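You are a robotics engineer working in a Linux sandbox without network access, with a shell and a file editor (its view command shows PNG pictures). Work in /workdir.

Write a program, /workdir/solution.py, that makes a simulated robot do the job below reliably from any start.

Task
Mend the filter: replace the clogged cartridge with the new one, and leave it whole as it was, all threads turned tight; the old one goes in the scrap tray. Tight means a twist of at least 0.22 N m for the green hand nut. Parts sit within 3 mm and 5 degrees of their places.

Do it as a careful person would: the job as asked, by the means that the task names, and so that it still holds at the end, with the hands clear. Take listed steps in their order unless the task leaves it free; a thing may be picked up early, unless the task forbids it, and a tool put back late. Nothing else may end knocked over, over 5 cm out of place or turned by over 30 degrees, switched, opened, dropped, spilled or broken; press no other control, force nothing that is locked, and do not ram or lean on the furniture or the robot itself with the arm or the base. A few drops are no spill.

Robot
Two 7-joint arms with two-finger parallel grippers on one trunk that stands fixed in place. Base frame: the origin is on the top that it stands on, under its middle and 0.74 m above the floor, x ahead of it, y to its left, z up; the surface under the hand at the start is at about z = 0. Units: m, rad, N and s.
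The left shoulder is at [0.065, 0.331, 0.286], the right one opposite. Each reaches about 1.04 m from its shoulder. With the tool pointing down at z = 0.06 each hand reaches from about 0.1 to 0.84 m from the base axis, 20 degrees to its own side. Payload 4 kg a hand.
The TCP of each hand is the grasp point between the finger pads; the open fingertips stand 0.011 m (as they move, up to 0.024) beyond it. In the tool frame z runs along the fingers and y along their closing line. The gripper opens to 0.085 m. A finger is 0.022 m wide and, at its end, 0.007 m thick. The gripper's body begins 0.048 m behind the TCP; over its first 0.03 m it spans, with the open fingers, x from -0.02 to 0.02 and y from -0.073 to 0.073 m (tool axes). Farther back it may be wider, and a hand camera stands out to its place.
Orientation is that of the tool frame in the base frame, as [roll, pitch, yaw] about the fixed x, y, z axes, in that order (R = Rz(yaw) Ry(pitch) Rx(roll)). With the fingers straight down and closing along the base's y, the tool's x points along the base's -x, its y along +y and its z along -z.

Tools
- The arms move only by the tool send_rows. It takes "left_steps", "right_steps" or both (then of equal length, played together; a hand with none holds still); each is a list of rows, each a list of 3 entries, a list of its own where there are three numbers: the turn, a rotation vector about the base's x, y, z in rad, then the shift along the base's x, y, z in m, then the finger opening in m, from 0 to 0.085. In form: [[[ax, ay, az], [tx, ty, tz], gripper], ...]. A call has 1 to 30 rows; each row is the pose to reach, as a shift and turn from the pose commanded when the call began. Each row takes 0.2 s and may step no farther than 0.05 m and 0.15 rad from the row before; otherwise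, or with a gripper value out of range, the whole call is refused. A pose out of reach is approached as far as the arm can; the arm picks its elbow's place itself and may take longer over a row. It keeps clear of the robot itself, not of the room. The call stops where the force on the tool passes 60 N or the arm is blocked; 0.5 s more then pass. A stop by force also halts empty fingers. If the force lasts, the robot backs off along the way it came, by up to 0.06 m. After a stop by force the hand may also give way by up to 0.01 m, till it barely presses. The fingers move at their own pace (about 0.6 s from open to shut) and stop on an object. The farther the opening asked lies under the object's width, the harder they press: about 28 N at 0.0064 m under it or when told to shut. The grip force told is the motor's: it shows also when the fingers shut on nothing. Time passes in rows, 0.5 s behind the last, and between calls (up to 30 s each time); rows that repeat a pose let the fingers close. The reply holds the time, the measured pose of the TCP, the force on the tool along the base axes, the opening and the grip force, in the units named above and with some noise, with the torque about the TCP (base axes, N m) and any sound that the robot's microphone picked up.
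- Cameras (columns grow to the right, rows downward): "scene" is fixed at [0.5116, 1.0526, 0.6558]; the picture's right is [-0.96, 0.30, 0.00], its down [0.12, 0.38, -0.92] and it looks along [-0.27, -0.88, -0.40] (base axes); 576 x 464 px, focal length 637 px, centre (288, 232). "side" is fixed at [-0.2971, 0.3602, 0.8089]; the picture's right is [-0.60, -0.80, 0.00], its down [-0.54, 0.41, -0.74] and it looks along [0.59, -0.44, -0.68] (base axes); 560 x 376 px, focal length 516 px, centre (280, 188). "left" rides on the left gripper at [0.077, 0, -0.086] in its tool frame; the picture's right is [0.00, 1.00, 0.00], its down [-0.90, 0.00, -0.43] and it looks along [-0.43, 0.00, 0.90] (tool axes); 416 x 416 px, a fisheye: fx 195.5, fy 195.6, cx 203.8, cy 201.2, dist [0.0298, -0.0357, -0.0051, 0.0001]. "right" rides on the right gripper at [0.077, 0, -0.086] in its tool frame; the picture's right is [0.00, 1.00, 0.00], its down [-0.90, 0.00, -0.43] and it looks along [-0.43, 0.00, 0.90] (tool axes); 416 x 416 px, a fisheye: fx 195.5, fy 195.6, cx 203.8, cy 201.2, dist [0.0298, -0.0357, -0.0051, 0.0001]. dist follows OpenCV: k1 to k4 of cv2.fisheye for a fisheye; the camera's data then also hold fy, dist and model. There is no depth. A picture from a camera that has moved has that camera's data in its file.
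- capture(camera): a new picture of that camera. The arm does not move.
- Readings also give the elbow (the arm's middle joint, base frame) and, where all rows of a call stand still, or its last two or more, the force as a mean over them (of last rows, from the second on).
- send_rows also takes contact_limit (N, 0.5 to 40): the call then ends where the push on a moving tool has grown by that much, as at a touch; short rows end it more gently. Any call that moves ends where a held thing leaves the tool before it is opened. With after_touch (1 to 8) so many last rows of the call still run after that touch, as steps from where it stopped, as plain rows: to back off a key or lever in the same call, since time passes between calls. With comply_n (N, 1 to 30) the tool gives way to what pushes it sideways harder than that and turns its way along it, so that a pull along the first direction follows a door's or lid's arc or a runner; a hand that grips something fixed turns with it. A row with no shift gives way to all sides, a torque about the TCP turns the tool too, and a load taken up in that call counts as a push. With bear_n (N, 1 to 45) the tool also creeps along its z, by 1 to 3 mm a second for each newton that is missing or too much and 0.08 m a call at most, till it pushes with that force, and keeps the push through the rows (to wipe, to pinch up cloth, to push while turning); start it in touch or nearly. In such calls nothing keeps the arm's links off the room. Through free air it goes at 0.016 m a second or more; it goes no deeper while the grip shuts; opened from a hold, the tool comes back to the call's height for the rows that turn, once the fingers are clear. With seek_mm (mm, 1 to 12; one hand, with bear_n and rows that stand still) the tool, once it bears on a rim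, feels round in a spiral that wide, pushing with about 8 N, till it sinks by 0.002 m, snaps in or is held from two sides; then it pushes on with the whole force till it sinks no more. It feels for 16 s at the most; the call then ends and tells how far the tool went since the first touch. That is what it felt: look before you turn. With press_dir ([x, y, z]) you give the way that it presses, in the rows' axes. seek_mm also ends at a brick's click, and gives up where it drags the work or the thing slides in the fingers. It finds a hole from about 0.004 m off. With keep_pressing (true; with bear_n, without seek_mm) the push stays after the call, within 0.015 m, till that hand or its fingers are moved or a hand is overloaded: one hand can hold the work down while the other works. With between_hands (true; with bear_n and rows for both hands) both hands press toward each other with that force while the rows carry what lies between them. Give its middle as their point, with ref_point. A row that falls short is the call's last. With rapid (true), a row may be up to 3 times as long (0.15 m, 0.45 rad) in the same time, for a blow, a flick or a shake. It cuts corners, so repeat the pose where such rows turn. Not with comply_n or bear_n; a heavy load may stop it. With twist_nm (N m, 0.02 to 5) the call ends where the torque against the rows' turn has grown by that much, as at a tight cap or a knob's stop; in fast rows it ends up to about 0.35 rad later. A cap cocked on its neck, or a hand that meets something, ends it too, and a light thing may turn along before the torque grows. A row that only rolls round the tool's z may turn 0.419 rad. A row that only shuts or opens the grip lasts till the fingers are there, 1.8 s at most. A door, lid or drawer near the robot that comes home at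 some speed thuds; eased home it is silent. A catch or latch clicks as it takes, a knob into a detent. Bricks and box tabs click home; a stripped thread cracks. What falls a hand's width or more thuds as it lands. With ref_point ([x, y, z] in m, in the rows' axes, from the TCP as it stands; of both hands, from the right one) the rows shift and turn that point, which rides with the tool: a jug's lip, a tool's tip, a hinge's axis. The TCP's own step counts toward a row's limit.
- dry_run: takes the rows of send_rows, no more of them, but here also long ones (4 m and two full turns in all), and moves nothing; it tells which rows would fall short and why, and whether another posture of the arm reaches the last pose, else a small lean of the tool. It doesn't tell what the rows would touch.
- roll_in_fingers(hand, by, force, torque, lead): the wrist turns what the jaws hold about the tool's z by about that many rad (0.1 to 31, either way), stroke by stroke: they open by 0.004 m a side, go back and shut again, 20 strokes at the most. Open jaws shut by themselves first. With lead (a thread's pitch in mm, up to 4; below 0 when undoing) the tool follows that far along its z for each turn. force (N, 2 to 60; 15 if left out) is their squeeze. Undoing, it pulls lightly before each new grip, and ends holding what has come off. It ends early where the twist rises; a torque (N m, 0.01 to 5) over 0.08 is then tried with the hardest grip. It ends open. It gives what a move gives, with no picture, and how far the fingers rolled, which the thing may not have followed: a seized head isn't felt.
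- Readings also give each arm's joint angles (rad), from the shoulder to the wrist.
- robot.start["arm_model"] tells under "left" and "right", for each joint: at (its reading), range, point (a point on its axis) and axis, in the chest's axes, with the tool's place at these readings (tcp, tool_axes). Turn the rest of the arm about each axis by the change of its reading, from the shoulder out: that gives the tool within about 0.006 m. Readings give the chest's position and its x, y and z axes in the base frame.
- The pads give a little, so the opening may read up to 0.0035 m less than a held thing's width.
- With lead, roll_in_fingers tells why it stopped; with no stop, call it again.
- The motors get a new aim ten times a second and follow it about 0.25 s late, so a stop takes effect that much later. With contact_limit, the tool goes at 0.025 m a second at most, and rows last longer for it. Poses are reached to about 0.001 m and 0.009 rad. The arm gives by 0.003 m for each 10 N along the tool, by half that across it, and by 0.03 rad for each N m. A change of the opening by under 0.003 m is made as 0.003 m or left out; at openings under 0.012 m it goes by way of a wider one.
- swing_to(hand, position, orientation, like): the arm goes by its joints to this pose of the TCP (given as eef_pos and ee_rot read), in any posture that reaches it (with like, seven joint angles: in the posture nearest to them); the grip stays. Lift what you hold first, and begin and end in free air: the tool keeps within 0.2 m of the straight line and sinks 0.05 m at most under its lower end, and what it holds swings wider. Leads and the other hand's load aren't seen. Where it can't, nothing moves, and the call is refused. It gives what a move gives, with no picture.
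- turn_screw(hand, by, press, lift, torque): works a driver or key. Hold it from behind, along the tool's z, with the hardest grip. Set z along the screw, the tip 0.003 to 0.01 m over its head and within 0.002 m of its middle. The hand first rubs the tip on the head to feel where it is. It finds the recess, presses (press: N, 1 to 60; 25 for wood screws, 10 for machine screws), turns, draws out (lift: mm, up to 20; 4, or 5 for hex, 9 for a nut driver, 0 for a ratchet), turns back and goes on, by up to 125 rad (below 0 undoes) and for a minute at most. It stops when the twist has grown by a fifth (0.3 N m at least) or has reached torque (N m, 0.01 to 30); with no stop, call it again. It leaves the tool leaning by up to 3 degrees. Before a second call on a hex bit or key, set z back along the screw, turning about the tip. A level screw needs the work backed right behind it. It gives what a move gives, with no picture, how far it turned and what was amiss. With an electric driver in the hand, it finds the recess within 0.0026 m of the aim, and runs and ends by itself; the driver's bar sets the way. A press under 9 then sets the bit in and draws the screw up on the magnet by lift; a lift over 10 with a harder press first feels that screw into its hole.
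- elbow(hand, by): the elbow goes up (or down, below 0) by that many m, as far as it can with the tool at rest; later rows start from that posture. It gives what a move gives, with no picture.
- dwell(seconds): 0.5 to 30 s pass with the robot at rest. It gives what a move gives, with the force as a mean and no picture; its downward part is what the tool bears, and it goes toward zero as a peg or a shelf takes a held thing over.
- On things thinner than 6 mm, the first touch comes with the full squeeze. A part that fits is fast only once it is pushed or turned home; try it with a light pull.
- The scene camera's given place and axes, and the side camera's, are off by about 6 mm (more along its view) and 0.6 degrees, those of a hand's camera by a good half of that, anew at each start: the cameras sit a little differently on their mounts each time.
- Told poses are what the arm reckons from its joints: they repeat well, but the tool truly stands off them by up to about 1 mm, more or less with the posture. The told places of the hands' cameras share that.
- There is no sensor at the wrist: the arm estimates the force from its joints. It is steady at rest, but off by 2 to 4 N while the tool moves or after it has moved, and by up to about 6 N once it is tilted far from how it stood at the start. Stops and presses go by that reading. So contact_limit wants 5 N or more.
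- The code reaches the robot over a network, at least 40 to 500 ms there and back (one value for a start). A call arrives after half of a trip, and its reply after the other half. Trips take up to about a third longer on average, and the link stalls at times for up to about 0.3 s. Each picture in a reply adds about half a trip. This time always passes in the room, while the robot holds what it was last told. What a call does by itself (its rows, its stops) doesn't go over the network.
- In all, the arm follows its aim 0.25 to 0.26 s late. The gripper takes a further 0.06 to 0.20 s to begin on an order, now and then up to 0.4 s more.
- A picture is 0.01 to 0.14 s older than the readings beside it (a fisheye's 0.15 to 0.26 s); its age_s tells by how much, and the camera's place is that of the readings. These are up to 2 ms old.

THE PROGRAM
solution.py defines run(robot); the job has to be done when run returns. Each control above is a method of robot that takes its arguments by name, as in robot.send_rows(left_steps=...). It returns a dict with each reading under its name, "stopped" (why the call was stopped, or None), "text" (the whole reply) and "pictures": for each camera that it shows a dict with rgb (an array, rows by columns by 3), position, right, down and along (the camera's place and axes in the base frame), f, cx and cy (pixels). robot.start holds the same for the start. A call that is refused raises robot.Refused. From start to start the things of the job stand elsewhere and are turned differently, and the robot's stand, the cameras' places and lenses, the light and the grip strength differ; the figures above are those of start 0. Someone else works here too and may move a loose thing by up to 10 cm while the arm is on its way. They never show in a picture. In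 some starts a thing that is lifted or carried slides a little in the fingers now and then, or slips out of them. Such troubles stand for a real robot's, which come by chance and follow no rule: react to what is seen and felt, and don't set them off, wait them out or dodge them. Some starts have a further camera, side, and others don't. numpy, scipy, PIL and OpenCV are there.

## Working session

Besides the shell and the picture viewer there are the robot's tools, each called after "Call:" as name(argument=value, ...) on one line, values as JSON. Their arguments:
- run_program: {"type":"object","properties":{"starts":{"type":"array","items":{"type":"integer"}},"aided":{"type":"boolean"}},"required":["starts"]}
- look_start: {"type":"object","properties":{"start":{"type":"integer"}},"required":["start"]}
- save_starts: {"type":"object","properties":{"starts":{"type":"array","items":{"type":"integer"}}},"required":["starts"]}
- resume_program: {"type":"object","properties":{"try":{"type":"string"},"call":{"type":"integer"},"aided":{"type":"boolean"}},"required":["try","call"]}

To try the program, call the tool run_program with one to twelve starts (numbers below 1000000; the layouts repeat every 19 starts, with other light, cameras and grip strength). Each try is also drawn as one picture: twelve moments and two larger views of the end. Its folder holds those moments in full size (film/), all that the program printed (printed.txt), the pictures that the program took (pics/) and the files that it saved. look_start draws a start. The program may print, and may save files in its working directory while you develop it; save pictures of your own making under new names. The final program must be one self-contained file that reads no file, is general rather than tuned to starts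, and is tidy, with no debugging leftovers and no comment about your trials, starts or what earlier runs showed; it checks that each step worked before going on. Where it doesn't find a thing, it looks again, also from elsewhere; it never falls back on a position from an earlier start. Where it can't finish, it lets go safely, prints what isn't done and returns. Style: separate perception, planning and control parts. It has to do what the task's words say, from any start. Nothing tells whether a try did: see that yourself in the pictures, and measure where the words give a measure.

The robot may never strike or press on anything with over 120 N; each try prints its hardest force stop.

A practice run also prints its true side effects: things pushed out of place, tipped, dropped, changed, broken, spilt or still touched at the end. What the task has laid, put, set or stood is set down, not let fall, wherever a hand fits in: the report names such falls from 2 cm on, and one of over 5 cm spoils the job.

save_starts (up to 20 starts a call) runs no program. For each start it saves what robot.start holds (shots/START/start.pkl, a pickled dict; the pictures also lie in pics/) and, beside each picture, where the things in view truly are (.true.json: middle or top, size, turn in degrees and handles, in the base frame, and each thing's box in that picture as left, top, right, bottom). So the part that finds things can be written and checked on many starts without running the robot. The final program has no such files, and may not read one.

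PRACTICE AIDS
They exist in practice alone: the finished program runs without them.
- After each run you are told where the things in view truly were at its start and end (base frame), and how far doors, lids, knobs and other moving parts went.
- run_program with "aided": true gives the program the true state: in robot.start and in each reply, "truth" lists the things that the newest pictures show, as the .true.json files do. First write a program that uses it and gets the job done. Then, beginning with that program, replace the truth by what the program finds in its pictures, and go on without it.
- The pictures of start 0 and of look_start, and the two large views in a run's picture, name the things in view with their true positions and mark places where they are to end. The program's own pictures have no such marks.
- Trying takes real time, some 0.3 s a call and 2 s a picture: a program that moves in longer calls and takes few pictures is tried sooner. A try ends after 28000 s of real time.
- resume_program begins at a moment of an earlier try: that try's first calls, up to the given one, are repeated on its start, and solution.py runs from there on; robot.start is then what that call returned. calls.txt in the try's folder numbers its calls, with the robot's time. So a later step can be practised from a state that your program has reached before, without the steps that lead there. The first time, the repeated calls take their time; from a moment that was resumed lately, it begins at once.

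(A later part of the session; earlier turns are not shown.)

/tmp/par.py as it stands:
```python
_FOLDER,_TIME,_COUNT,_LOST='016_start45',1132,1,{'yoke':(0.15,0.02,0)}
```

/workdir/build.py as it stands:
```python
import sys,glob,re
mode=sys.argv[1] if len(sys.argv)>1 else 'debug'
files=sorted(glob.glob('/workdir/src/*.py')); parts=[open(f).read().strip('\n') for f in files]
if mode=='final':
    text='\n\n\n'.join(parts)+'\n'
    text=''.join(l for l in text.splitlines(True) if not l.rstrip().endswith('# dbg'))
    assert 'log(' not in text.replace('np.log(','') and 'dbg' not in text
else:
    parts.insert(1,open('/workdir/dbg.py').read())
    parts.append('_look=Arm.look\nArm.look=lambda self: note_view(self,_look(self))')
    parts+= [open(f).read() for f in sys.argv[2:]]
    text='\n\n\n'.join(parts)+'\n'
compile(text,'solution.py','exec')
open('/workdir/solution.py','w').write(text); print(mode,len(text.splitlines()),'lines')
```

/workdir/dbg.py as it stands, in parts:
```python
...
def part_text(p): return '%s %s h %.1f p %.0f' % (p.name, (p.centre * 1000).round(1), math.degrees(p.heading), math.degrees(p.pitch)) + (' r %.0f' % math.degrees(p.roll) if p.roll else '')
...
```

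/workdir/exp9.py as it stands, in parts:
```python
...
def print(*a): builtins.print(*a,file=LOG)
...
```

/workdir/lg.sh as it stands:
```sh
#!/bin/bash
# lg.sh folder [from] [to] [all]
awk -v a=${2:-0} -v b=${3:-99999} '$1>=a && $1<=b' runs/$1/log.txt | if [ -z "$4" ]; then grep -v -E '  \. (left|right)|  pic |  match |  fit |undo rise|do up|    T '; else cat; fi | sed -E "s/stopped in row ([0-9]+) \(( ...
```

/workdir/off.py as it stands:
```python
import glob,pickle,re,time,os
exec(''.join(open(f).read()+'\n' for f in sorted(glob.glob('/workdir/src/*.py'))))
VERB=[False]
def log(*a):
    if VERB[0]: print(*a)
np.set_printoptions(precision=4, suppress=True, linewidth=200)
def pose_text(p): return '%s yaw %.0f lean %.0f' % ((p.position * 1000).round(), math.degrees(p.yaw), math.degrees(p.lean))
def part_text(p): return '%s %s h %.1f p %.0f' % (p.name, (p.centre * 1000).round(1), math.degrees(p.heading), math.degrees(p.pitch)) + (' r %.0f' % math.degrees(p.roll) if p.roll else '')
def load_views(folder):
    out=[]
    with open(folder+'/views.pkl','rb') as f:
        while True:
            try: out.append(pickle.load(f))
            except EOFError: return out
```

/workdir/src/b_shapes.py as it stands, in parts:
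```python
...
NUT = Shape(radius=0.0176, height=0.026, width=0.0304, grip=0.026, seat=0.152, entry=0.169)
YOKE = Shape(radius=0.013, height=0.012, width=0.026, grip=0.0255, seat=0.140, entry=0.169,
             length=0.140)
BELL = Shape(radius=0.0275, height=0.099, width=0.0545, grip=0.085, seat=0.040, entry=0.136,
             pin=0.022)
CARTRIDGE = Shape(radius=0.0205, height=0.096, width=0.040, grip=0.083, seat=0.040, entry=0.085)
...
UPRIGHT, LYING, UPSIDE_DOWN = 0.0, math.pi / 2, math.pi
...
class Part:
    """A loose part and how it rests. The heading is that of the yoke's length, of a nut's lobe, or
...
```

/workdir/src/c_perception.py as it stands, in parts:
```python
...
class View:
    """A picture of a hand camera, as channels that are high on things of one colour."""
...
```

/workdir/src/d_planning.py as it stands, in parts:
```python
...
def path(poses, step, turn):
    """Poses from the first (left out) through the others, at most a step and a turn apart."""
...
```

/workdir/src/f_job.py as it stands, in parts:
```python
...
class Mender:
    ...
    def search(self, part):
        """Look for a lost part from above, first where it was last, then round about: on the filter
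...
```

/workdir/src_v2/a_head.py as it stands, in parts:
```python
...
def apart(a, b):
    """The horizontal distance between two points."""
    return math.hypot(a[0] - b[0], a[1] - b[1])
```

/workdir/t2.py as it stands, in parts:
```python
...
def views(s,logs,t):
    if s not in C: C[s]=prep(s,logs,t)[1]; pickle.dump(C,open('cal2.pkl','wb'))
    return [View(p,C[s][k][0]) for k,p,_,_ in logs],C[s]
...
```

```bash
cd /workdir && grep -n TROUBLE runs/019_start110/log.txt | head; grep -n TROUBLE runs/019_start113/log.txt; ./lg.sh 019_start110 0 9999 | sed -n '/fit the bell/,$p' | head -90
```

```text
410: 534.4 TROUBLE the bell slipped out of the fingers
778: 903.0 TROUBLE the bell is not to be seen
1150:1271.3 TROUBLE the bell is not to be seen
1519:1649.9 TROUBLE the bell is not to be seen
1890:2032.1 TROUBLE the bell is not to be seen
2229:2379.3 TROUBLE the bell is not to be seen
201: 231.1 TROUBLE the left arm did not get where it was sent (None)
 512.9 STEP fit the bell
 522.0   go the bell left cost 0.07 [280.5 100.3  85. ] yaw 90 lean 0 3
 526.4   sight bell [280.5 100.3  49.5] h 89.9 p 0 -> bell [280.5 100.7  49.5] h 89.9 p 0
 532.7   in hand bell [280.2 100.7  49.5] h 89.9 p 0 -> None
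 532.7   go the filter left cost 0.94 [190.3 -30.  125. ] yaw 135 lean -0 4
 534.4 TROUBLE the bell slipped out of the fingers
 536.8   go a lookout left cost 0.02 [242.  167.2 300. ] yaw 120 lean 0 3
 540.1   guess 0.77 bell [326.4 100.5  49.5] h 0.0 p 0
 540.1   go a lookout left cost 0.82 [259.8 194.1 191. ] yaw 150 lean 0 3
 544.5   go a lookout left cost 0.16 [259.8  84.1 191. ] yaw 150 lean 0 3
 547.7   guess 0.74 bell [164.4 448.5  49.5] h 0.0 p 0
 547.7   go a lookout left cost 0.07 [ 87.4 503.6 191. ] yaw 180 lean 0 4
 553.9   go a lookout left cost 0.21 [231.  354.9 191. ] yaw 330 lean 0 3
 555.1     elbow [-0.1289  0.3251  0.6619]
 563.8   go a lookout left cost 0.04 [323.4 100.6 300. ] yaw 180 lean 0 3
 565.4     elbow [0.0469 0.1089 0.6438]
 574.6   guess 0.86 bell [201.6  27.7  27.2] h 6.0 p 90
 574.6   go a lookout left cost 0.00 [157.4 149.1 170. ] yaw 120 lean 0 3
 580.0   go a lookout left cost 0.07 [130.3 -26.9 170. ] yaw 180 lean 0 3
 584.9       recognise 0.26 bell [184.3  19.   32.2] h 0.1 p 90
 584.9   guess 0.81 bell [ 294.4 -249.5   49.5] h 0.0 p 0
 584.9   go a lookout left cost 0.01 [ 256.  -127.8  191. ] yaw 120 lean 0 3
 591.5   go a lookout left cost 0.01 [ 256.  -237.8  191. ] yaw 120 lean 0 3
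 592.7     elbow [0.2499 0.168  0.6251]
 596.3   go a lookout left cost 0.06 [219.9 281.1 300. ] yaw 90 lean 0 3
 602.0   guess 0.87 bell [334.6  94.9  27.2] h 174.0 p 90
 602.0   go a lookout left cost 0.23 [262.2  78.8 170. ] yaw 150 lean 0 3
 607.1   go a lookout left cost 0.93 [207.1 226.8 170. ] yaw 150 lean 0 3
 611.1       recognise 0.39 bell [329.4  99.6  54.8] h 177.2 p 137
 611.1   guess 0.83 bell [130.2 517.7  27.2] h 6.0 p 90
 611.1   go a lookout left cost 0.59 [ 85.9 505.8 170. ] yaw 240 lean 0 4
 618.3   go a lookout left cost 0.10 [202.6 424.4 170. ] yaw 330 lean 0 3
 619.7     elbow [-0.0641  0.2839  0.6851]
 625.0       recognise 0.10 bell [151.6 520.1  27.2] h 181.6 p 90
 625.0     dry left hand would fall short: row 5, 6, 7 (row 5: the arm would meet the robot's body; short by 0.041 m and 2.112 rad; another posture of the arm reaches the last pose)
 625.0     dry left hand would fall short: row 5, 6, 7, 8 (row 5: joint 6, 7 at its end (1 is at the shoulder); short by 0.021 m and 1.536 rad; another posture of the arm reaches the last po
 625.0     dry left hand would fall short: row 5, 6, 7 (row 5: the arm would meet the robot's body; short by 0.055 m and 2.705 rad; another posture of the arm reaches the last pose)
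 625.0     dry left hand would fall short: row 5, 6, 7, 8 (row 5: joint 6, 7 at its end (1 is at the shoulder); short by 0.018 m and 1.187 rad; another posture of the arm reaches the last po
 625.0   go a lookout left cost 0.07 [142.8  -3.  300. ] yaw 180 lean 0 4
 635.3   guess 0.88 bell [337.4 108.9  27.2] h 12.0 p 90
 635.3   go a lookout left cost 0.87 [259.4 201.3 170. ] yaw 150 lean 0 3
 640.9   go a lookout left cost 0.94 [215.6 132.3 170. ] yaw 150 lean 0 3
 642.4     elbow [0.133  0.4382 0.686 ]
 645.9       recognise 0.41 bell [329.2 100.   53.2] h 178.0 p 136
 645.9   guess 0.72 bell [191.8 -75.9  27.2] h 174.0 p 90
 645.9   go a lookout left cost 0.05 [119.4 -92.  170. ] yaw 150 lean 0 3
 652.1   go a lookout left cost 0.04 [130.9  17.4 170. ] yaw 150 lean 0 3
 653.5     elbow [0.2181 0.181  0.646 ]
 657.6       recognise 0.23 bell [200.3 -74.7  32.2] h 359.8 p 90
 657.6   go a lookout left cost 0.01 [273.5 243.2 300. ] yaw 150 lean 0 3
 664.0   guess 0.87 bell [195.8 -27.4  89.5] h 0.0 p 0
 664.0   go a lookout left cost 0.01 [157.4  94.3 231. ] yaw 120 lean 0 3
 668.7   go a lookout left cost 0.01 [157.4 -15.7 231. ] yaw 120 lean 0 3
 672.0   guess 0.87 bell [146.1 454.6  49.5] h 0.0 p 0
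 672.0     dry left hand would fall short: row 5 (row 5: the arm would meet the robot's body; short by 0.025 m and 1.152 rad; another posture of the arm reaches the last pose)
 672.0     dry left hand would fall short: row 3, 4, 5 (row 3: the arm would meet the robot's body; short by 0.217 m and 0.384 rad; another posture of the arm reaches the last pose)
 672.0   go a lookout left cost 0.09 [212.7 471.  191. ] yaw 330 lean 0 4
 681.4   go a lookout left cost 0.64 [212.7 361.  191. ] yaw 330 lean 0 3
 685.9     dry left hand would fall short: row 5, 6, 7 (row 5: joint 6, 7 at its end (1 is at the shoulder); short by 0.026 m and 1.623 rad; another posture of the arm reaches the last pose)
 685.9   go a lookout left cost 0.02 [273.5  35.  300. ] yaw 150 lean 0 3
 694.2   guess 0.71 bell [197.3 -84.8  27.2] h 0.0 p 90
 694.2   go a lookout left cost 0.07 [120.3 -29.7 170. ] yaw 180 lean 0 3
 698.9   go a lookout left cost 0.07 [ 120.3 -139.7  170. ] yaw 180 lean 0 3
 702.5       recognise 0.29 bell [202.2 -88.7  32.2] h -0.2 p 90
 702.5   guess 0.69 bell [ 306.5 -202.4   27.2] h 174.0 p 90
 702.5   go a lookout left cost 0.01 [ 262.4 -190.4  170. ] yaw 120 lean 0 3
 708.8   go a lookout left cost 0.00 [273.8 -81.  170. ] yaw 120 lean 0 3
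 712.5       recognise 0.29 bell [ 306.  -210.6   31.2] h 360.6 p 90
 712.5   go a lookout left cost 0.01 [122.  167.2 300. ] yaw 120 lean 0 3
 718.5   guess 0.86 bell [353.6 100.5  27.2] h 0.0 p 90
 718.5   go a lookout left cost 0.97 [199.6 155.7 170. ] yaw 180 lean 0 3
 720.6     elbow [-0.097   0.386   0.6719]
 725.1   go a lookout left cost 0.94 [220.3 122.7 170. ] yaw 150 lean 0 3
 729.0       recognise 0.48 bell [328.9 100.   55.1] h -2.7 p 44
 729.0   guess 0.61 bell [367.6  72.5  27.2] h 90.0 p 90
 729.0   go a lookout left cost 0.09 [246.  111.1 170. ] yaw 150 lean 0 3
 733.7   go a lookout left cost 1.82 [268.6  72.7 170. ] yaw 180 lean 0 3
 737.6       recognise 0.19 bell [373.5  86.5  27.2] h 102.9 p 90
 737.6   go a lookout left cost 1.82 [396.4 100.7 300. ] yaw 180 lean 0 3
 743.2   guess 0.55 bell [500.  212.5  27.2] h 102.0 p 90
 743.2   guess 0.55 bell [525.2  72.5  27.2] h 96.0 p 90
 750.7   go a lookout right cost 2.98 [220.9 200.1 300. ] yaw 300 lean 0 3
 755.5   guess 0.86 bell [345.7  84.4  27.2] h 174.0 p 90
 755.5   go a lookout right cost 0.58 [301.4 -37.  170. ] yaw 240 lean 0 3
 760.8   go a lookout right cost 0.96 [218.   62.2 170. ] yaw 210 lean 0 3
 764.5       recognise 0.29 bell [339.2  98.   62.6] h 177.8 p 134
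 764.5   guess 0.83 bell [326.1 119.6  49.5] h 0.0 p 0
 764.5   go a lookout right cost 0.77 [287.5 107.9 191. ] yaw 240 lean 0 3
 769.9   go a lookout right cost 0.14 [287.5  -2.1 191. ] yaw 240 lean 0 3
 773.2   go a lookout right cost 0.05 [  77.4 -171.   300. ] yaw 210 lean 0 3
```

View /workdir/runs/019_start110/film.png

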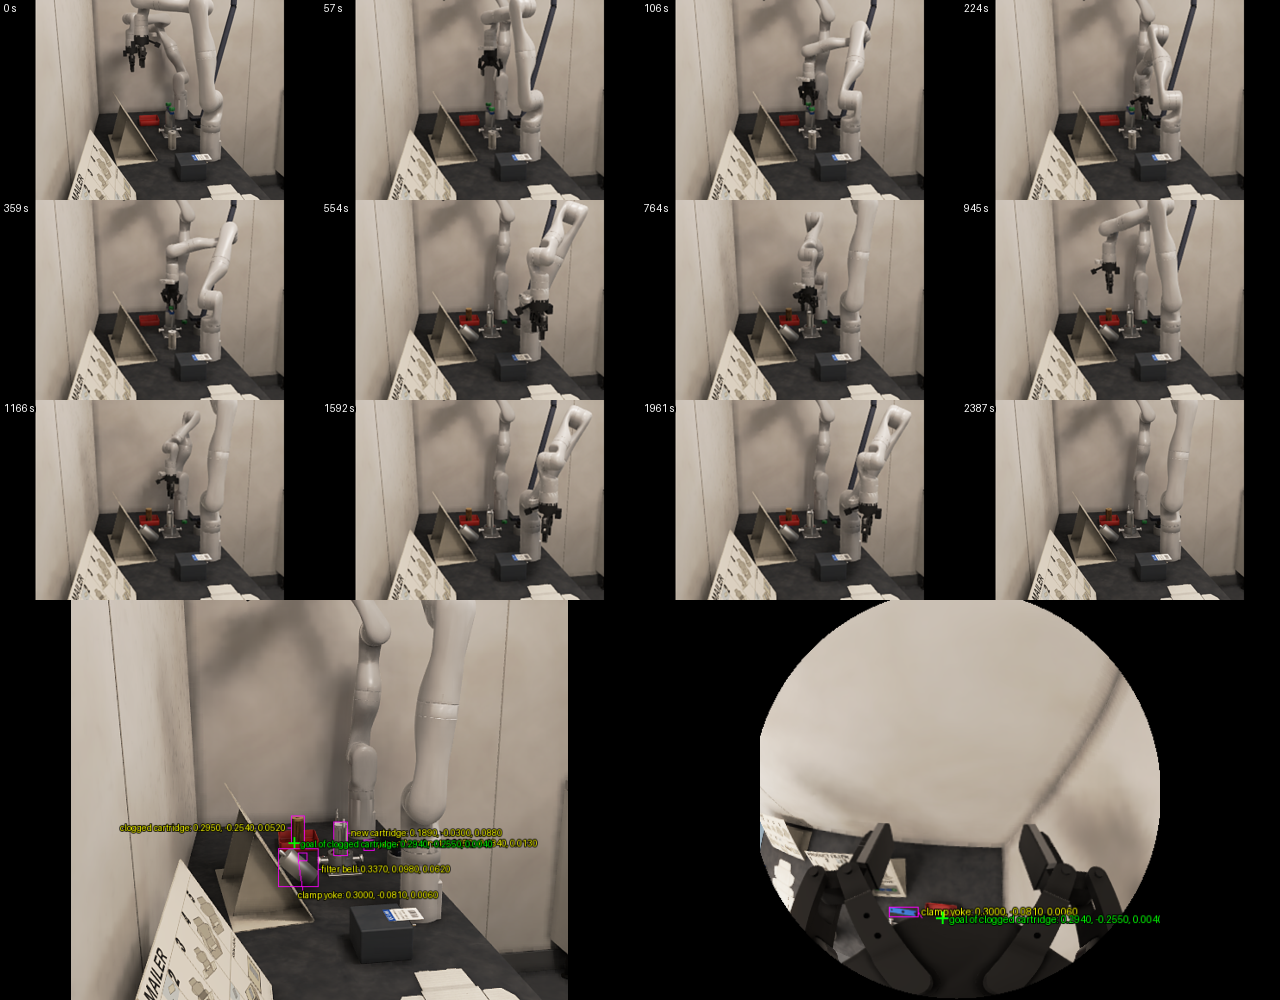

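```bash
cd /workdir && cat sv.py; ./lg.sh 019_start110 526 740 all | grep -E "pic |recognise|guess|TROUBLE" | head -70; ./lg.sh 019_start110 526 537 all | grep -E '\. left' | cut -c1-200
```

```text
# sv.py folder cols size n1 n2 ...   (show saved views by number)
from off import *
import sys
R={r['n']:r for r in load_views('runs/'+sys.argv[1])}; cols=int(sys.argv[2]); h=int(sys.argv[3]); ims=[]
for n in sys.argv[4:]:
    im=cv2.resize(R[int(n)]['picture']['rgb'][...,::-1],(h,h),interpolation=cv2.INTER_CUBIC); cv2.putText(im,n,(4,16),0,0.6,(0,255,255),1); ims.append(im)
while len(ims)%cols: ims.append(ims[0]*0)
cv2.imwrite('v/a.png',np.vstack([np.hstack(ims[i:i+cols]) for i in range(0,len(ims),cols)]))
 526.4         pic 31
 534.4 TROUBLE the bell slipped out of the fingers
 540.1         pic 32
 540.1   guess 0.77 bell [326.4 100.5  49.5] h 0.0 p 0
 544.5         pic 33
 547.7         pic 34
 547.7   guess 0.74 bell [164.4 448.5  49.5] h 0.0 p 0
 553.9         pic 35
 563.8         pic 36
 574.6         pic 37
 574.6   guess 0.86 bell [201.6  27.7  27.2] h 6.0 p 90
 580.0         pic 38
 584.9         pic 39
 584.9       recognise 0.26 bell [184.3  19.   32.2] h 0.1 p 90
 584.9   guess 0.81 bell [ 294.4 -249.5   49.5] h 0.0 p 0
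 591.5         pic 40
 596.3         pic 41
 602.0         pic 42
 602.0   guess 0.87 bell [334.6  94.9  27.2] h 174.0 p 90
 607.1         pic 43
 611.1         pic 44
 611.1       recognise 0.39 bell [329.4  99.6  54.8] h 177.2 p 137
 611.1   guess 0.83 bell [130.2 517.7  27.2] h 6.0 p 90
 618.3         pic 45
 625.0         pic 46
 625.0       recognise 0.10 bell [151.6 520.1  27.2] h 181.6 p 90
 635.3         pic 47
 635.3   guess 0.88 bell [337.4 108.9  27.2] h 12.0 p 90
 640.9         pic 48
 645.9         pic 49
 645.9       recognise 0.41 bell [329.2 100.   53.2] h 178.0 p 136
 645.9   guess 0.72 bell [191.8 -75.9  27.2] h 174.0 p 90
 652.1         pic 50
 657.6         pic 51
 657.6       recognise 0.23 bell [200.3 -74.7  32.2] h 359.8 p 90
 664.0         pic 52
 664.0   guess 0.87 bell [195.8 -27.4  89.5] h 0.0 p 0
 668.7         pic 53
 672.0         pic 54
 672.0   guess 0.87 bell [146.1 454.6  49.5] h 0.0 p 0
 681.4         pic 55
 685.9         pic 56
 694.2         pic 57
 694.2   guess 0.71 bell [197.3 -84.8  27.2] h 0.0 p 90
 698.9         pic 58
 702.5         pic 59
 702.5       recognise 0.29 bell [202.2 -88.7  32.2] h -0.2 p 90
 702.5   guess 0.69 bell [ 306.5 -202.4   27.2] h 174.0 p 90
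 708.8         pic 60
 712.5         pic 61
 712.5       recognise 0.29 bell [ 306.  -210.6   31.2] h 360.6 p 90
 718.5         pic 62
 718.5   guess 0.86 bell [353.6 100.5  27.2] h 0.0 p 90
 725.1         pic 63
 729.0         pic 64
 729.0       recognise 0.48 bell [328.9 100.   55.1] h -2.7 p 44
 729.0   guess 0.61 bell [367.6  72.5  27.2] h 90.0 p 90
 733.7         pic 65
 737.6         pic 66
 737.6       recognise 0.19 bell [373.5  86.5  27.2] h 102.9 p 90
 526.4         . left [280.  100.2 164.8] yaw 90 lean -0 gap 74.9 gf 0.0 F [-0.1, 0.5, -0.9] tw 0.050 elb [0.16 0.29 0.69] q7 0.623  
 530.4         . left [280.5 101.4  85.3] yaw 90 lean -0 gap 74.9 gf 0.0 F [-0.1, 1.3, -1.2] tw -0.040 elb [0.21 0.24 0.67] q7 0.501  
 531.5         . left [280.3  99.9  85.1] yaw 90 lean 0 gap 74.9 gf 0.2 F [0.2, -0.5, -3.0] tw -0.040 elb [0.21 0.24 0.67] q7 0.487  
 532.7         . left [280.2  99.9  85. ] yaw 90 lean -0 gap 54.7 gf 32.1 F [-0.7, 0.0, -2.5] tw -0.020 elb [0.21 0.24 0.67] q7 0.485  
 534.4         . left [280.4 100.5 227.6] yaw 90 lean 0 gap 44.6 gf 0.0 F [1.4, 2.1, -1.6] tw -0.010 elb [0.11 0.31 0.7 ] q7 0.689 stopped in row 5 (left hand): the held thing left the tool;
 536.0         . left [280.7 100.3 227.9] yaw 90 lean 0 gap 69.8 gf 0.1 F [-0.2, 0.6, 0.4] tw 0.020 elb [0.11 0.31 0.7 ] q7 0.688  
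 536.8         . left [280.6 100.2 230.1] yaw 90 lean 0 gap 69.8 gf 0.0 F [0.9, 1.6, -0.2] tw 0.020 elb [0.11 0.31 0.7 ] q7 0.691  
```

```bash
cd /workdir && python sv.py 019_start110 3 480 31 32 43 44 63 64
```

```text
(no output)
```

View /workdir/v/a.png

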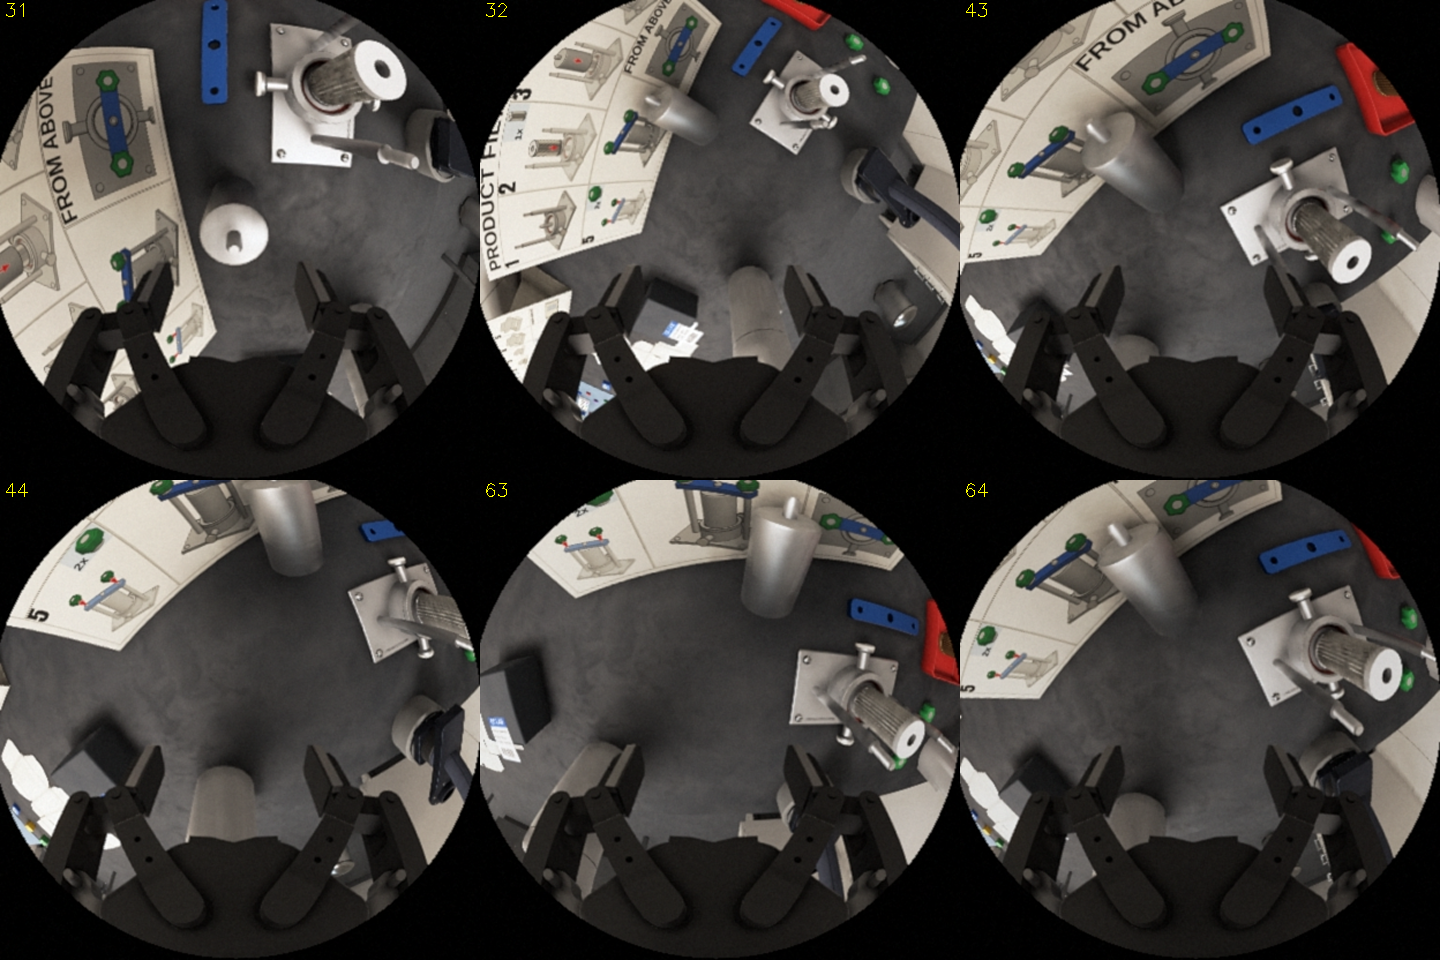

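```bash
cd /workdir && cat off.py; echo ------; cat t14.py; echo ------; cat t17.py; echo -----; cat mk.sh; ls hooks; ls runs | sed 's/_start.*//' | uniq -c | tr '\n' ' '
```

```text
import glob,pickle,re,time,os
exec(''.join(open(f).read()+'\n' for f in sorted(glob.glob('/workdir/src/*.py'))))
VERB=[False]
def log(*a):
    if VERB[0]: print(*a)
np.set_printoptions(precision=4, suppress=True, linewidth=200)
def pose_text(p): return '%s yaw %.0f lean %.0f' % ((p.position * 1000).round(), math.degrees(p.yaw), math.degrees(p.lean))
def part_text(p): return '%s %s h %.1f p %.0f' % (p.name, (p.centre * 1000).round(1), math.degrees(p.heading), math.degrees(p.pitch)) + (' r %.0f' % math.degrees(p.roll) if p.roll else '')
def load_views(folder):
    out=[]
    with open(folder+'/views.pkl','rb') as f:
        while True:
            try: out.append(pickle.load(f))
            except EOFError: return out
------
from t13 import *
def truth_part(c):
    t=c['t']; p=part_of(c); tilt=t['tilt']
    if p.shape is YOKE: p.heading=math.radians(t['yaw']); p.pitch=UPRIGHT
    else:
        p.pitch=min((UPRIGHT,LYING,UPSIDE_DOWN),key=lambda q:abs(q-math.radians(tilt))); p.heading=math.radians(t['yaw']+90)
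    return p
if __name__=='__main__':
  import sys
  P={}; out=[]
  for c in rests():
    t=c['t']; p=truth_part(c); b=bench_of(c['d'])
    if c['d'] not in P:
        new=[x for r in load_views(c['d'])[:14] for x in r['truth'] if x['name']=='new cartridge'][0]
        P[c['d']]={'new cartridge':Part('new',CARTRIDGE,'light',np.array(new['centre']))}
        for nm,sh,st in (('left nut',NUT,1),('yoke',YOKE,None),('bell',BELL,None),('clogged cartridge',CARTRIDGE,None)): P[c['d']][nm]=b.seat(Part(nm,sh,'x',np.zeros(3),stud=st),'left')
    if p.pitch==LYING:
        V=[View(r['picture'],r['mount']) for r in c['far'][1:]+c['close'][:1]]
        if p.shape is not CARTRIDGE:
            F=[fit_pose(V,replace(p,heading=p.heading+k,centre=p.centre-0.011*level(p.heading+k)*(p.shape is BELL))) for k in (0,math.pi)]; q=max(F,key=lambda f:f[0])[1]; p.heading=q.heading
    if p.shape is BELL: p.centre=p.centre-0.011*p.axis
    P[c['d']][c['name']]=p; b.parts=list(P[c['d']].values()); out.append((c['d'],c['name'],p,list(b.parts),b))
    t0=time.time(); O=sorted([o for o in b.grasps(p,'left') if o.cost<math.inf],key=lambda o:o.cost)
    O=[o for o in O if elbow_out(o.side,hover_over(p,o.pose))<0.04]
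    print(c['d'][-2:],'%-9s'%c['name'][:9],'t %3d'%t['tilt'],(p.centre*1000).round(),'n',len(O),O and '%.2f %s %s -> pitch %.0f'%(O[0].cost,O[0].side,pose_text(O[0].pose),math.degrees(Hold.of(O[0].rest,O[0].pose).pitch)),'%.1fs'%(time.time()-t0))
------
from t14 import *
import off; off.VERB[0]=False
R={r['n']:r for r in load_views('runs/016_start45')}
y=Part('yoke',YOKE,'blue',np.zeros(3))
for (a,b),g,h in (((83,84),(107.4,33.2),96),((86,87),(90.2,38.8),90),((91,92),(114,24.8),102)):
    V=[View(R[n]['picture'],R[n]['mount']) for n in (a,b)]; t0=time.time()
    off.VERB[0]=True; p=recognise(V,y.resting(np.array([*g,0])/1000,math.radians(h))); off.VERB[0]=False; print(time.time()-t0)
for c in rests():
    if 'yoke' not in c['name']: continue
    t=c['t']; V=[View(r['picture'],r['mount']) for r in c['far'][1:]+c['close'][:1]][-2:]
    off.VERB[0]=True; print(c['d'][-2:],t['centre'],t['tilt'],t['yaw'],end=' '); p=recognise(V,y.resting(at_height(np.array(t['centre'])+0.004,0),math.radians(t['yaw'])+0.05)); off.VERB[0]=False
-----
#!/bin/bash
# mk.sh folder time count "{'yoke':(x,y,0)}"
echo "_FOLDER,_TIME,_COUNT,_LOST='$1',$2,$3,$4" > /tmp/par.py; python build.py debug hooks/resume.py /tmp/par.py
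awk -v t=$2 '$2<=t' runs/$1/calls.txt | tail -1
collect.py
drop.py
layout.py
reach.py
resume.py
stress.py
      1 002       1 003       1 004       1 005       1 006       1 007       1 008       1 009      12 010       8 011       4 012       2 013      12 014      10 015       6 016      12 017       1 018      12 019 
```

```bash
cd /workdir && ./lg.sh 019_start113 215 250 all | grep -v -E "match|fit " | cut -c1-230; cat hooks/drop.py hooks/stress.py
```

```text
 217.1         . left [  70.1 -193.7  156.1] yaw 180 lean 0 gap 30.4 gf 31.1 F [-0.6, 0.7, 0.4] tw -0.040 elb [0.04 0.08 0.62] q7 -1.431  
 221.7         . left [  71.  -194.3   55.8] yaw 180 lean 0 gap 30.4 gf 31.0 F [-0.1, -0.1, 0.1] tw 0.020 elb [0.04 0.03 0.58] q7 -1.41  
 224.9         . left [  70.4 -194.4   26.5] yaw 179 lean 0 gap 30.4 gf 31.2 F [0.0, 0.6, 1.2] tw -0.050 elb [0.04 0.02 0.57] q7 -1.393 TOUCH
 224.9   lower short 0.3 TOUCH
 226.3         . left [  70.5 -194.4   26.5] yaw 179 lean -0 gap 50.4 gf 0.0 F [0.0, 0.4, 0.4] tw -0.010 elb [0.04 0.02 0.57] q7 -1.384  
 227.7         . left [  70.2 -193.7   86.6] yaw 179 lean -0 gap 50.4 gf 0.1 F [0.3, 0.3, -0.9] tw -0.090 elb [0.04 0.05 0.6 ] q7 -1.405  
 227.7         pic 16
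 227.7   sight right nut [  69.5 -194.6   13. ] h 179.7 p 0 -> right nut [  70.2 -194.1   13. ] h 28.6 p 0
 227.7 STEP take off the left nut
 227.7     dry left hand would fall short: row 1 (row 1: the arm would meet the other arm; short by 0.008 m and 0.0 rad; another posture of the arm reaches the last pose)
 227.7     dry left hand would fall short: row 1 (row 1: the arm would meet the other arm; short by 0.008 m and 0.0 rad; another posture of the arm reaches the last pose)
 227.7     dry left hand would fall short: row 1 (row 1: the arm would meet the other arm; short by 0.008 m and 0.0 rad; another posture of the arm reaches the last pose)
 227.7     dry left hand would fall short: row 1 (row 1: the arm would meet the other arm; short by 0.008 m and 0.0 rad; another posture of the arm reaches the last pose)
 227.7     dry left hand would fall short: row 1 (row 1: the arm would meet the other arm; short by 0.008 m and 0.0 rad; another posture of the arm reaches the last pose)
 227.7     dry left hand would fall short: row 1 (row 1: the arm would meet the other arm; short by 0.008 m and 0.0 rad; another posture of the arm reaches the last pose)
 227.7     dry left hand would fall short: row 1 (row 1: the arm would meet the other arm; short by 0.008 m and 0.0 rad; another posture of the arm reaches the last pose)
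 227.7     dry left hand would fall short: row 1 (row 1: the arm would meet the other arm; short by 0.008 m and 0.0 rad; another posture of the arm reaches the last pose)
 227.7     dry left hand would fall short: row 1 (row 1: the arm would meet the other arm; short by 0.008 m and 0.0 rad; another posture of the arm reaches the last pose)
 227.7     dry left hand would fall short: row 1 (row 1: the arm would meet the other arm; short by 0.008 m and 0.0 rad; another posture of the arm reaches the last pose)
 227.7     dry left hand would fall short: row 1 (row 1: the arm would meet the other arm; short by 0.008 m and 0.0 rad; another posture of the arm reaches the last pose)
 227.7     dry left hand would fall short: row 1 (row 1: the arm would meet the other arm; short by 0.008 m and 0.0 rad; another posture of the arm reaches the last pose)
 227.7     dry left hand would fall short: row 1 (row 1: the arm would meet the other arm; short by 0.008 m and 0.0 rad; another posture of the arm reaches the last pose)
 227.7     dry left hand would fall short: row 1 (row 1: the arm would meet the other arm; short by 0.008 m and 0.0 rad; another posture of the arm reaches the last pose)
 227.7     dry left hand would fall short: row 1 (row 1: the arm would meet the other arm; short by 0.008 m and 0.0 rad; another posture of the arm reaches the last pose)
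 227.7     afresh
 231.1         . left [  69.8 -194.1  213.2] yaw 179 lean -0 gap 50.4 gf 0.0 F [-0.9, 0.0, -0.8] tw 0.020 elb [0.04 0.1  0.64] q7 -1.442  
 231.1 TROUBLE the left arm did not get where it was sent (None)
 232.5         . left [  70.  -194.2  213. ] yaw 179 lean -0 gap 75.6 gf 0.0 F [-0.8, -0.1, -1.0] tw 0.010 elb [0.04 0.1  0.64] q7 -1.442  
 233.3         . left [  70.  -194.3  229.8] yaw 179 lean -0 gap 75.6 gf 0.1 F [-0.4, -0.3, -1.8] tw -0.050 elb [0.05 0.1  0.64] q7 -1.447  
 233.3   go the left nut left cost 0.57 [189.5  26.4 178. ] yaw 90 lean 0 3
 234.3         . left [  70.  -194.2  229.4] yaw 179 lean -0 gap 75.6 gf 0.0 F [-0.2, -0.1, -1.9] tw -0.040 elb [0.05 0.1  0.64] q7 -1.445  
 238.1         . left [189.6  26.4 238.4] yaw 90 lean 0 gap 50.4 gf 0.1 F [-0.9, -0.5, 0.2] tw 0.090 elb [0.09 0.28 0.7 ] q7 0.394  
 238.1         pic 17
 238.1   sight left nut [189.5  26.4 165. ] h 90.0 p 0 -> left nut [189.7  26.2 165. ] h -0.8 p 0
 241.4         . left [189.9  26.8 177.4] yaw 90 lean 0 gap 50.4 gf 0.1 F [0.9, -1.1, 2.2] tw 0.050 elb [0.1  0.24 0.7 ] q7 0.415  
 242.4         . left [189.7  26.  178.6] yaw 90 lean -0 gap 50.4 gf 0.1 F [0.7, -0.2, 0.6] tw 0.040 elb [0.1  0.24 0.7 ] q7 0.403  
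 243.8         . left [188.9  25.9 178.8] yaw 90 lean -0 gap 30.4 gf 32.0 F [-1.8, -0.4, 1.0] tw 0.020 elb [0.1  0.24 0.7 ] q7 0.403  
 246.4         . left [188.9  26.3 179.3] yaw 233 lean -0 gap 30.4 gf 31.7 F [-3.5, 1.6, 3.6] tw -0.060 elb [-0.06  0.14  0.65] q7 -1.34  
 247.7         . left [188.9  26.3 179.3] yaw 233 lean -0 gap 30.4 gf 30.7 F [-2.9, 0.2, -9.1] tw -0.010 elb [-0.06  0.15  0.65] q7 -1.346  
 247.7   undo rise 0.0 gap 30.4
 249.3         . left [188.9  26.3 179.3] yaw 233 lean -0 gap 50.4 gf 0.0 F [-0.4, 0.4, -0.3] tw 0.010 elb [-0.06  0.15  0.65] q7 -1.346  
import random as _random
_DROP = {'rows': None}
_rows = Arm.rows; _reaches = Arm.reaches
def _drop_rows(self, poses, position, axes):
    rows = _rows(self, poses, position, axes)
    if self.hold and _DROP['rows'] is not None and not _DROP.get('dry') and _DROP.get('part') is self.hold.part:
        for k, row in enumerate(rows):
            _DROP['rows'] -= 1
            if _DROP['rows'] < 0:
                rows = rows[:k + 2]
                for row in rows[k:]: row[2] = min(0.085, self.hold.part.shape.width + 0.022)
                _DROP['rows'] = None; log('HOOK drops', self.hold.part.name)
                return rows + [rows[-1]] * 4
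    return rows
def _dry(self, way):
    _DROP['dry'] = True
    try: return _reaches(self, way)
    finally: _DROP['dry'] = False
Arm.rows = _drop_rows; Arm.reaches = _dry
_persist = Mender.persist
def _stress(self, step, part):
    name = step.__name__
    if name == 'survey': _random.seed(float(self.arms['left'].position.sum() + self.arms['right'].position.sum()) + _SEED)
    if name in ('take_off', 'scrap', 'fit', 'screw_on') and _random.random() < _SHARE:
        slow = 0 if name in ('fit', 'screw_on') else {NUT: 3, YOKE: 7, BELL: 20, CARTRIDGE: 10}[part.shape]
        _DROP.update(part=part, rows=_random.randint(max(1, slow - 3), slow + 14))
    try: return _persist(self, step, part)
    finally: _DROP['rows'] = None
Mender.persist = _stress
_SEED, _SHARE = 1, 1.0
```

```bash
cd /workdir && cat t13.py | head -40; cat > t18.py <<'EOF'
from off import *
import off
def inspections(folder):
    R={r['n']:r for r in load_views(folder)}; out=[]; cur=None
    for l in open(folder+'/log.txt'):
        m=re.search(r'guess ([\d.]+) (.*?) \[\s*([-\d.]+)\s+([-\d.]+)\s+([-\d.]+)\s*\] h ([-\d.]+) p (\d+)',l)
        if m:
            name=m.group(2); sh,col={'bell':(BELL,'light'),'yoke':(YOKE,'blue'),'new cartridge':(CARTRIDGE,'light'),'clogged cartridge':(CARTRIDGE,'brown')}.get(name,(NUT,'green'))
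            g=Part(name,sh,col,np.array([float(m.group(i)) for i in (3,4,5)])/1000,math.radians(float(m.group(6))),{0:UPRIGHT,90:LYING}[int(m.group(7))])
            cur=dict(folder=folder,t=float(l.split()[0]),guess=g,pics=[],found=False); out.append(cur)
        m=re.search(r'  pic (\d+)',l)
        if m and cur and len(cur['pics'])<2: cur['pics'].append(R[int(m.group(1))])
        if '  found' in l and cur: cur['found']=True; cur['line']=l.strip()
    return [c for c in out if len(c['pics'])==2]
def views_of(c): return [View(r['picture'],r['mount']) for r in c['pics']]
if __name__=='__main__':
    import collections
    for f in sorted(glob.glob('runs/01[4-9]_*')):
        if not os.path.exists(f+'/views.pkl'): continue
        I=inspections(f)
        if I: print(f,collections.Counter((c['guess'].name,c['found']) for c in I).most_common())
EOF
python t18.py
```

```text
from t12 import *
import off, functools
@functools.cache
def bench_of(d):
    R=load_views(d); M={r['side']:r['mount'] for r in R}
    first=[r for r in R if not np.any(r['mount']) and r['position'][2]>0.3]
    V=[View(r['picture'],M[r['side']]) for r in first]
    T=R[0]['truth']
    for r in R[:8]:
        n=[t['centre'] for t in r['truth'] if t['name']=='green hand nut']
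        if len(n)==2: break
    st=np.array(sorted([at_height(x,NUT_TOP) for x in n],key=lambda p:p[1])); c=st.mean(0)
    return Bench({'left':st,'right':st},TableMap(V,c),find_tray(V,c,0.35))
if __name__=='__main__':
  L=[]; off.log=lambda *a: L.append(a)
  for c in rests():
    t=c['t']; p=part_of(c); out=''
    if t['centre'][2]>0.08: continue
    for r in c['far']:
        v=View(r['picture'],r['mount']); t0=time.time()
        G=guesses([v],p,v.eye,0.35); S=L[-1][1]
        k=[i for i,g in enumerate(G) if apart(g.centre,p.centre)<0.025 and (p.shape in (NUT,YOKE) or (g.pitch>1)==(t['tilt']>45))]
        out+=' | n %2d rank %s  %s d %.2f %.1fs'%(len(G),k[:1],[s[0] for s in S[:4]],apart(v.eye,p.centre),time.time()-t0)
    print(c['d'][-2:],'%-9s'%c['name'][:9],'t %3d'%t['tilt'],out)
runs/016_start40 [(('right nut', False), 54)]
runs/016_start41 [(('yoke', True), 5), (('right nut', True), 1), (('left nut', True), 1)]
runs/016_start43 [(('bell', False), 120), (('right nut', True), 1), (('left nut', True), 1), (('yoke', True), 1)]
runs/016_start44 [(('right nut', True), 7), (('yoke', True), 4), (('bell', False), 2), (('bell', True), 2), (('new cartridge', True), 2), (('left nut', True), 1), (('clogged cartridge', True), 1)]
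runs/016_start45 [(('yoke', False), 76), (('yoke', True), 4), (('bell', True), 2), (('right nut', True), 1), (('left nut', True), 1), (('clogged cartridge', True), 1), (('new cartridge', True), 1)]
runs/016_start55 [(('yoke', True), 2), (('bell', True), 2), (('right nut', True), 1), (('left nut', False), 1), (('left nut', True), 1)]
runs/017_start101 [(('bell', True), 1)]
runs/017_start105 [(('yoke', True), 3)]
runs/017_start98 [(('bell', True), 3)]
runs/017_start99 [(('yoke', True), 5)]
runs/018_start45 [(('yoke', True), 3), (('yoke', False), 1)]
runs/019_start110 [(('bell', False), 119)]
```

```bash
cd /workdir && cat > t19.py <<'EOF'
from t18 import *
C=[]
for f in ['016_start43','016_start44','016_start45','016_start55','017_start101','017_start98','019_start110']:
    for c in inspections('runs/'+f):
        if c['guess'].colour!='light': continue
        tr=None
        for r in c['pics']:
            for t in r['truth'] or []:
                if t['name']==('filter bell' if c['guess'].shape is BELL else 'new cartridge'): tr=t
        if f=='019_start110': tr=dict(centre=[0.337,0.098,0.062],tilt=44)
        c['truth']=tr; c['pos']=c['found'] or bool(tr and apart(tr['centre'],c['guess'].centre)<0.05)
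        key=(f,tuple((c['guess'].centre*100).round()),c['guess'].pitch,tuple((c['pics'][0]['position']*50).round()))
        if key not in [x['key'] for x in C]: c['key']=key; C.append(c)
pickle.dump([{**c,'guess':(c['guess'].name,c['guess'].centre,c['guess'].heading,c['guess'].pitch)} for c in C],open('insp.pkl','wb'))
print(len(C),sum(c['pos'] for c in C),sum(c['guess'].pitch>0 for c in C))
for c in C:
    if c['pos']: print(c['folder'][5:],c['t'],part_text(c['guess']),c['found'],[r['n'] for r in c['pics']],c['truth'] and (c['truth']['centre'],c['truth']['tilt']))
EOF
python t19.py
```

```text
135 41 76
016_start43 834.8 bell [577.2 -83.8  49.5] h 0.0 p 0 False [96, 97] ([0.618, -0.064, 0.028], 90)
016_start44 642.9 bell [183.1 100.9  67.2] h 60.0 p 90 False [49, 50] ([0.189, 0.07, 0.101], 0)
016_start44 664.9 bell [186.7  70.1  89.5] h 0.0 p 0 True [52, 53] ([0.189, 0.07, 0.101], 0)
016_start44 801.4 new cartridge [396.8 172.1  48. ] h 0.0 p 0 True [69, 70] ([0.399, 0.172, 0.048], 0)
016_start44 833.1 new cartridge [366.1 129.6  20. ] h 12.0 p 90 True [74, 75] ([0.364, 0.127, 0.02], 90)
016_start44 923.0 bell [  63.5 -175.4   49.5] h 0.0 p 0 True [83, 84] None
016_start45 752.0 bell [324.7 -65.7  49.5] h 0.0 p 0 True [49, 50] ([0.324, -0.065, 0.061], 0)
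016_start45 942.6 new cartridge [193. 175.  48.] h 0.0 p 0 True [67, 68] ([0.192, 0.176, 0.048], 0)
016_start45 1017.9 bell [376.9 -91.7  27.3] h 132.0 p 90 True [74, 75] ([0.382, -0.098, 0.028], 90)
016_start55 597.9 bell [ 6.  89.8 27.3] h 174.0 p 90 True [44, 45] ([-0.002, 0.093, 0.028], 90)
016_start55 655.6 bell [ 8.  91.5 27.3] h 174.0 p 90 True [48, 49] ([-0.002, 0.093, 0.028], 90)
017_start101 552.5 bell [ 390.  -154.5   49.5] h 0.0 p 0 True [32, 33] None
017_start98 538.2 bell [303.6   7.9  27.3] h 174.0 p 90 True [33, 34] None
017_start98 570.5 bell [303.5   6.9  27.3] h 0.0 p 90 True [39, 40] None
017_start98 642.3 bell [ 367.5 -294.6   27.3] h 174.0 p 90 True [45, 46] None
019_start110 540.1 bell [326.4 100.5  49.5] h 0.0 p 0 False [33, 34] ([0.337, 0.098, 0.062], 44)
019_start110 602.0 bell [334.6  94.9  27.2] h 174.0 p 90 False [43, 44] ([0.337, 0.098, 0.062], 44)
019_start110 635.3 bell [337.4 108.9  27.2] h 12.0 p 90 False [48, 49] ([0.337, 0.098, 0.062], 44)
019_start110 718.5 bell [353.6 100.5  27.2] h 0.0 p 90 False [63, 64] ([0.337, 0.098, 0.062], 44)
019_start110 729.0 bell [367.6  72.5  27.2] h 90.0 p 90 False [65, 66] ([0.337, 0.098, 0.062], 44)
019_start110 755.5 bell [345.7  84.4  27.2] h 174.0 p 90 False [69, 70] ([0.337, 0.098, 0.062], 44)
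019_start110 764.5 bell [326.1 119.6  49.5] h 0.0 p 0 False [71, 72] ([0.337, 0.098, 0.062], 44)
019_start110 893.4 bell [360.4 108.9  27.2] h 150.0 p 90 False [91, 92] ([0.337, 0.098, 0.062], 44)
019_start110 927.4 bell [324.4 100.5  49.5] h 0.0 p 0 False [96, 97] ([0.337, 0.098, 0.062], 44)
019_start110 972.5 bell [337.4  94.9  27.2] h 174.0 p 90 False [104, 105] ([0.337, 0.098, 0.062], 44)
019_start110 1065.3 bell [334.1  86.4  49.5] h 0.0 p 0 False [119, 120] ([0.337, 0.098, 0.062], 44)
019_start110 1089.3 bell [350.8 100.5  27.2] h 6.0 p 90 False [124, 125] ([0.337, 0.098, 0.062], 44)
019_start110 1340.8 bell [334.6  94.9  27.2] h 174.0 p 90 False [165, 166] ([0.337, 0.098, 0.062], 44)
019_start110 1444.3 bell [348.1  90.4  49.5] h 0.0 p 0 False [182, 183] ([0.337, 0.098, 0.062], 44)
019_start110 1459.1 bell [350.8 100.5  27.2] h 6.0 p 90 False [185, 186] ([0.337, 0.098, 0.062], 44)
019_start110 1503.7 bell [345.7  84.4  27.2] h 174.0 p 90 False [191, 192] ([0.337, 0.098, 0.062], 44)
019_start110 1513.3 bell [324.1 117.6  49.5] h 0.0 p 0 False [193, 194] ([0.337, 0.098, 0.062], 44)
019_start110 1658.1 bell [324.4 100.5  49.5] h 0.0 p 0 False [216, 217] ([0.337, 0.098, 0.062], 44)
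019_start110 1828.5 bell [344.1  88.4  49.5] h 0.0 p 0 False [243, 244] ([0.337, 0.098, 0.062], 44)
019_start110 1886.4 bell [351.3  76.   27.2] h 132.0 p 90 False [252, 253] ([0.337, 0.098, 0.062], 44)
019_start110 1961.3 bell [330.7 120.7  49.5] h 0.0 p 0 False [264, 265] ([0.337, 0.098, 0.062], 44)
019_start110 2163.1 bell [332.1 112.6  49.5] h 0.0 p 0 False [299, 300] ([0.337, 0.098, 0.062], 44)
019_start110 2178.1 bell [336.1  86.4  49.5] h 0.0 p 0 False [302, 303] ([0.337, 0.098, 0.062], 44)
019_start110 2200.9 bell [356.4  97.7  27.2] h 0.0 p 90 False [307, 308] ([0.337, 0.098, 0.062], 44)
019_start110 2229.4 bell [351.3  76.   27.2] h 132.0 p 90 False [311, 312] ([0.337, 0.098, 0.062], 44)
019_start110 2369.8 bell [308.4 100.5  49.5] h 0.0 p 0 False [333, 334] ([0.337, 0.098, 0.062], 44)
```

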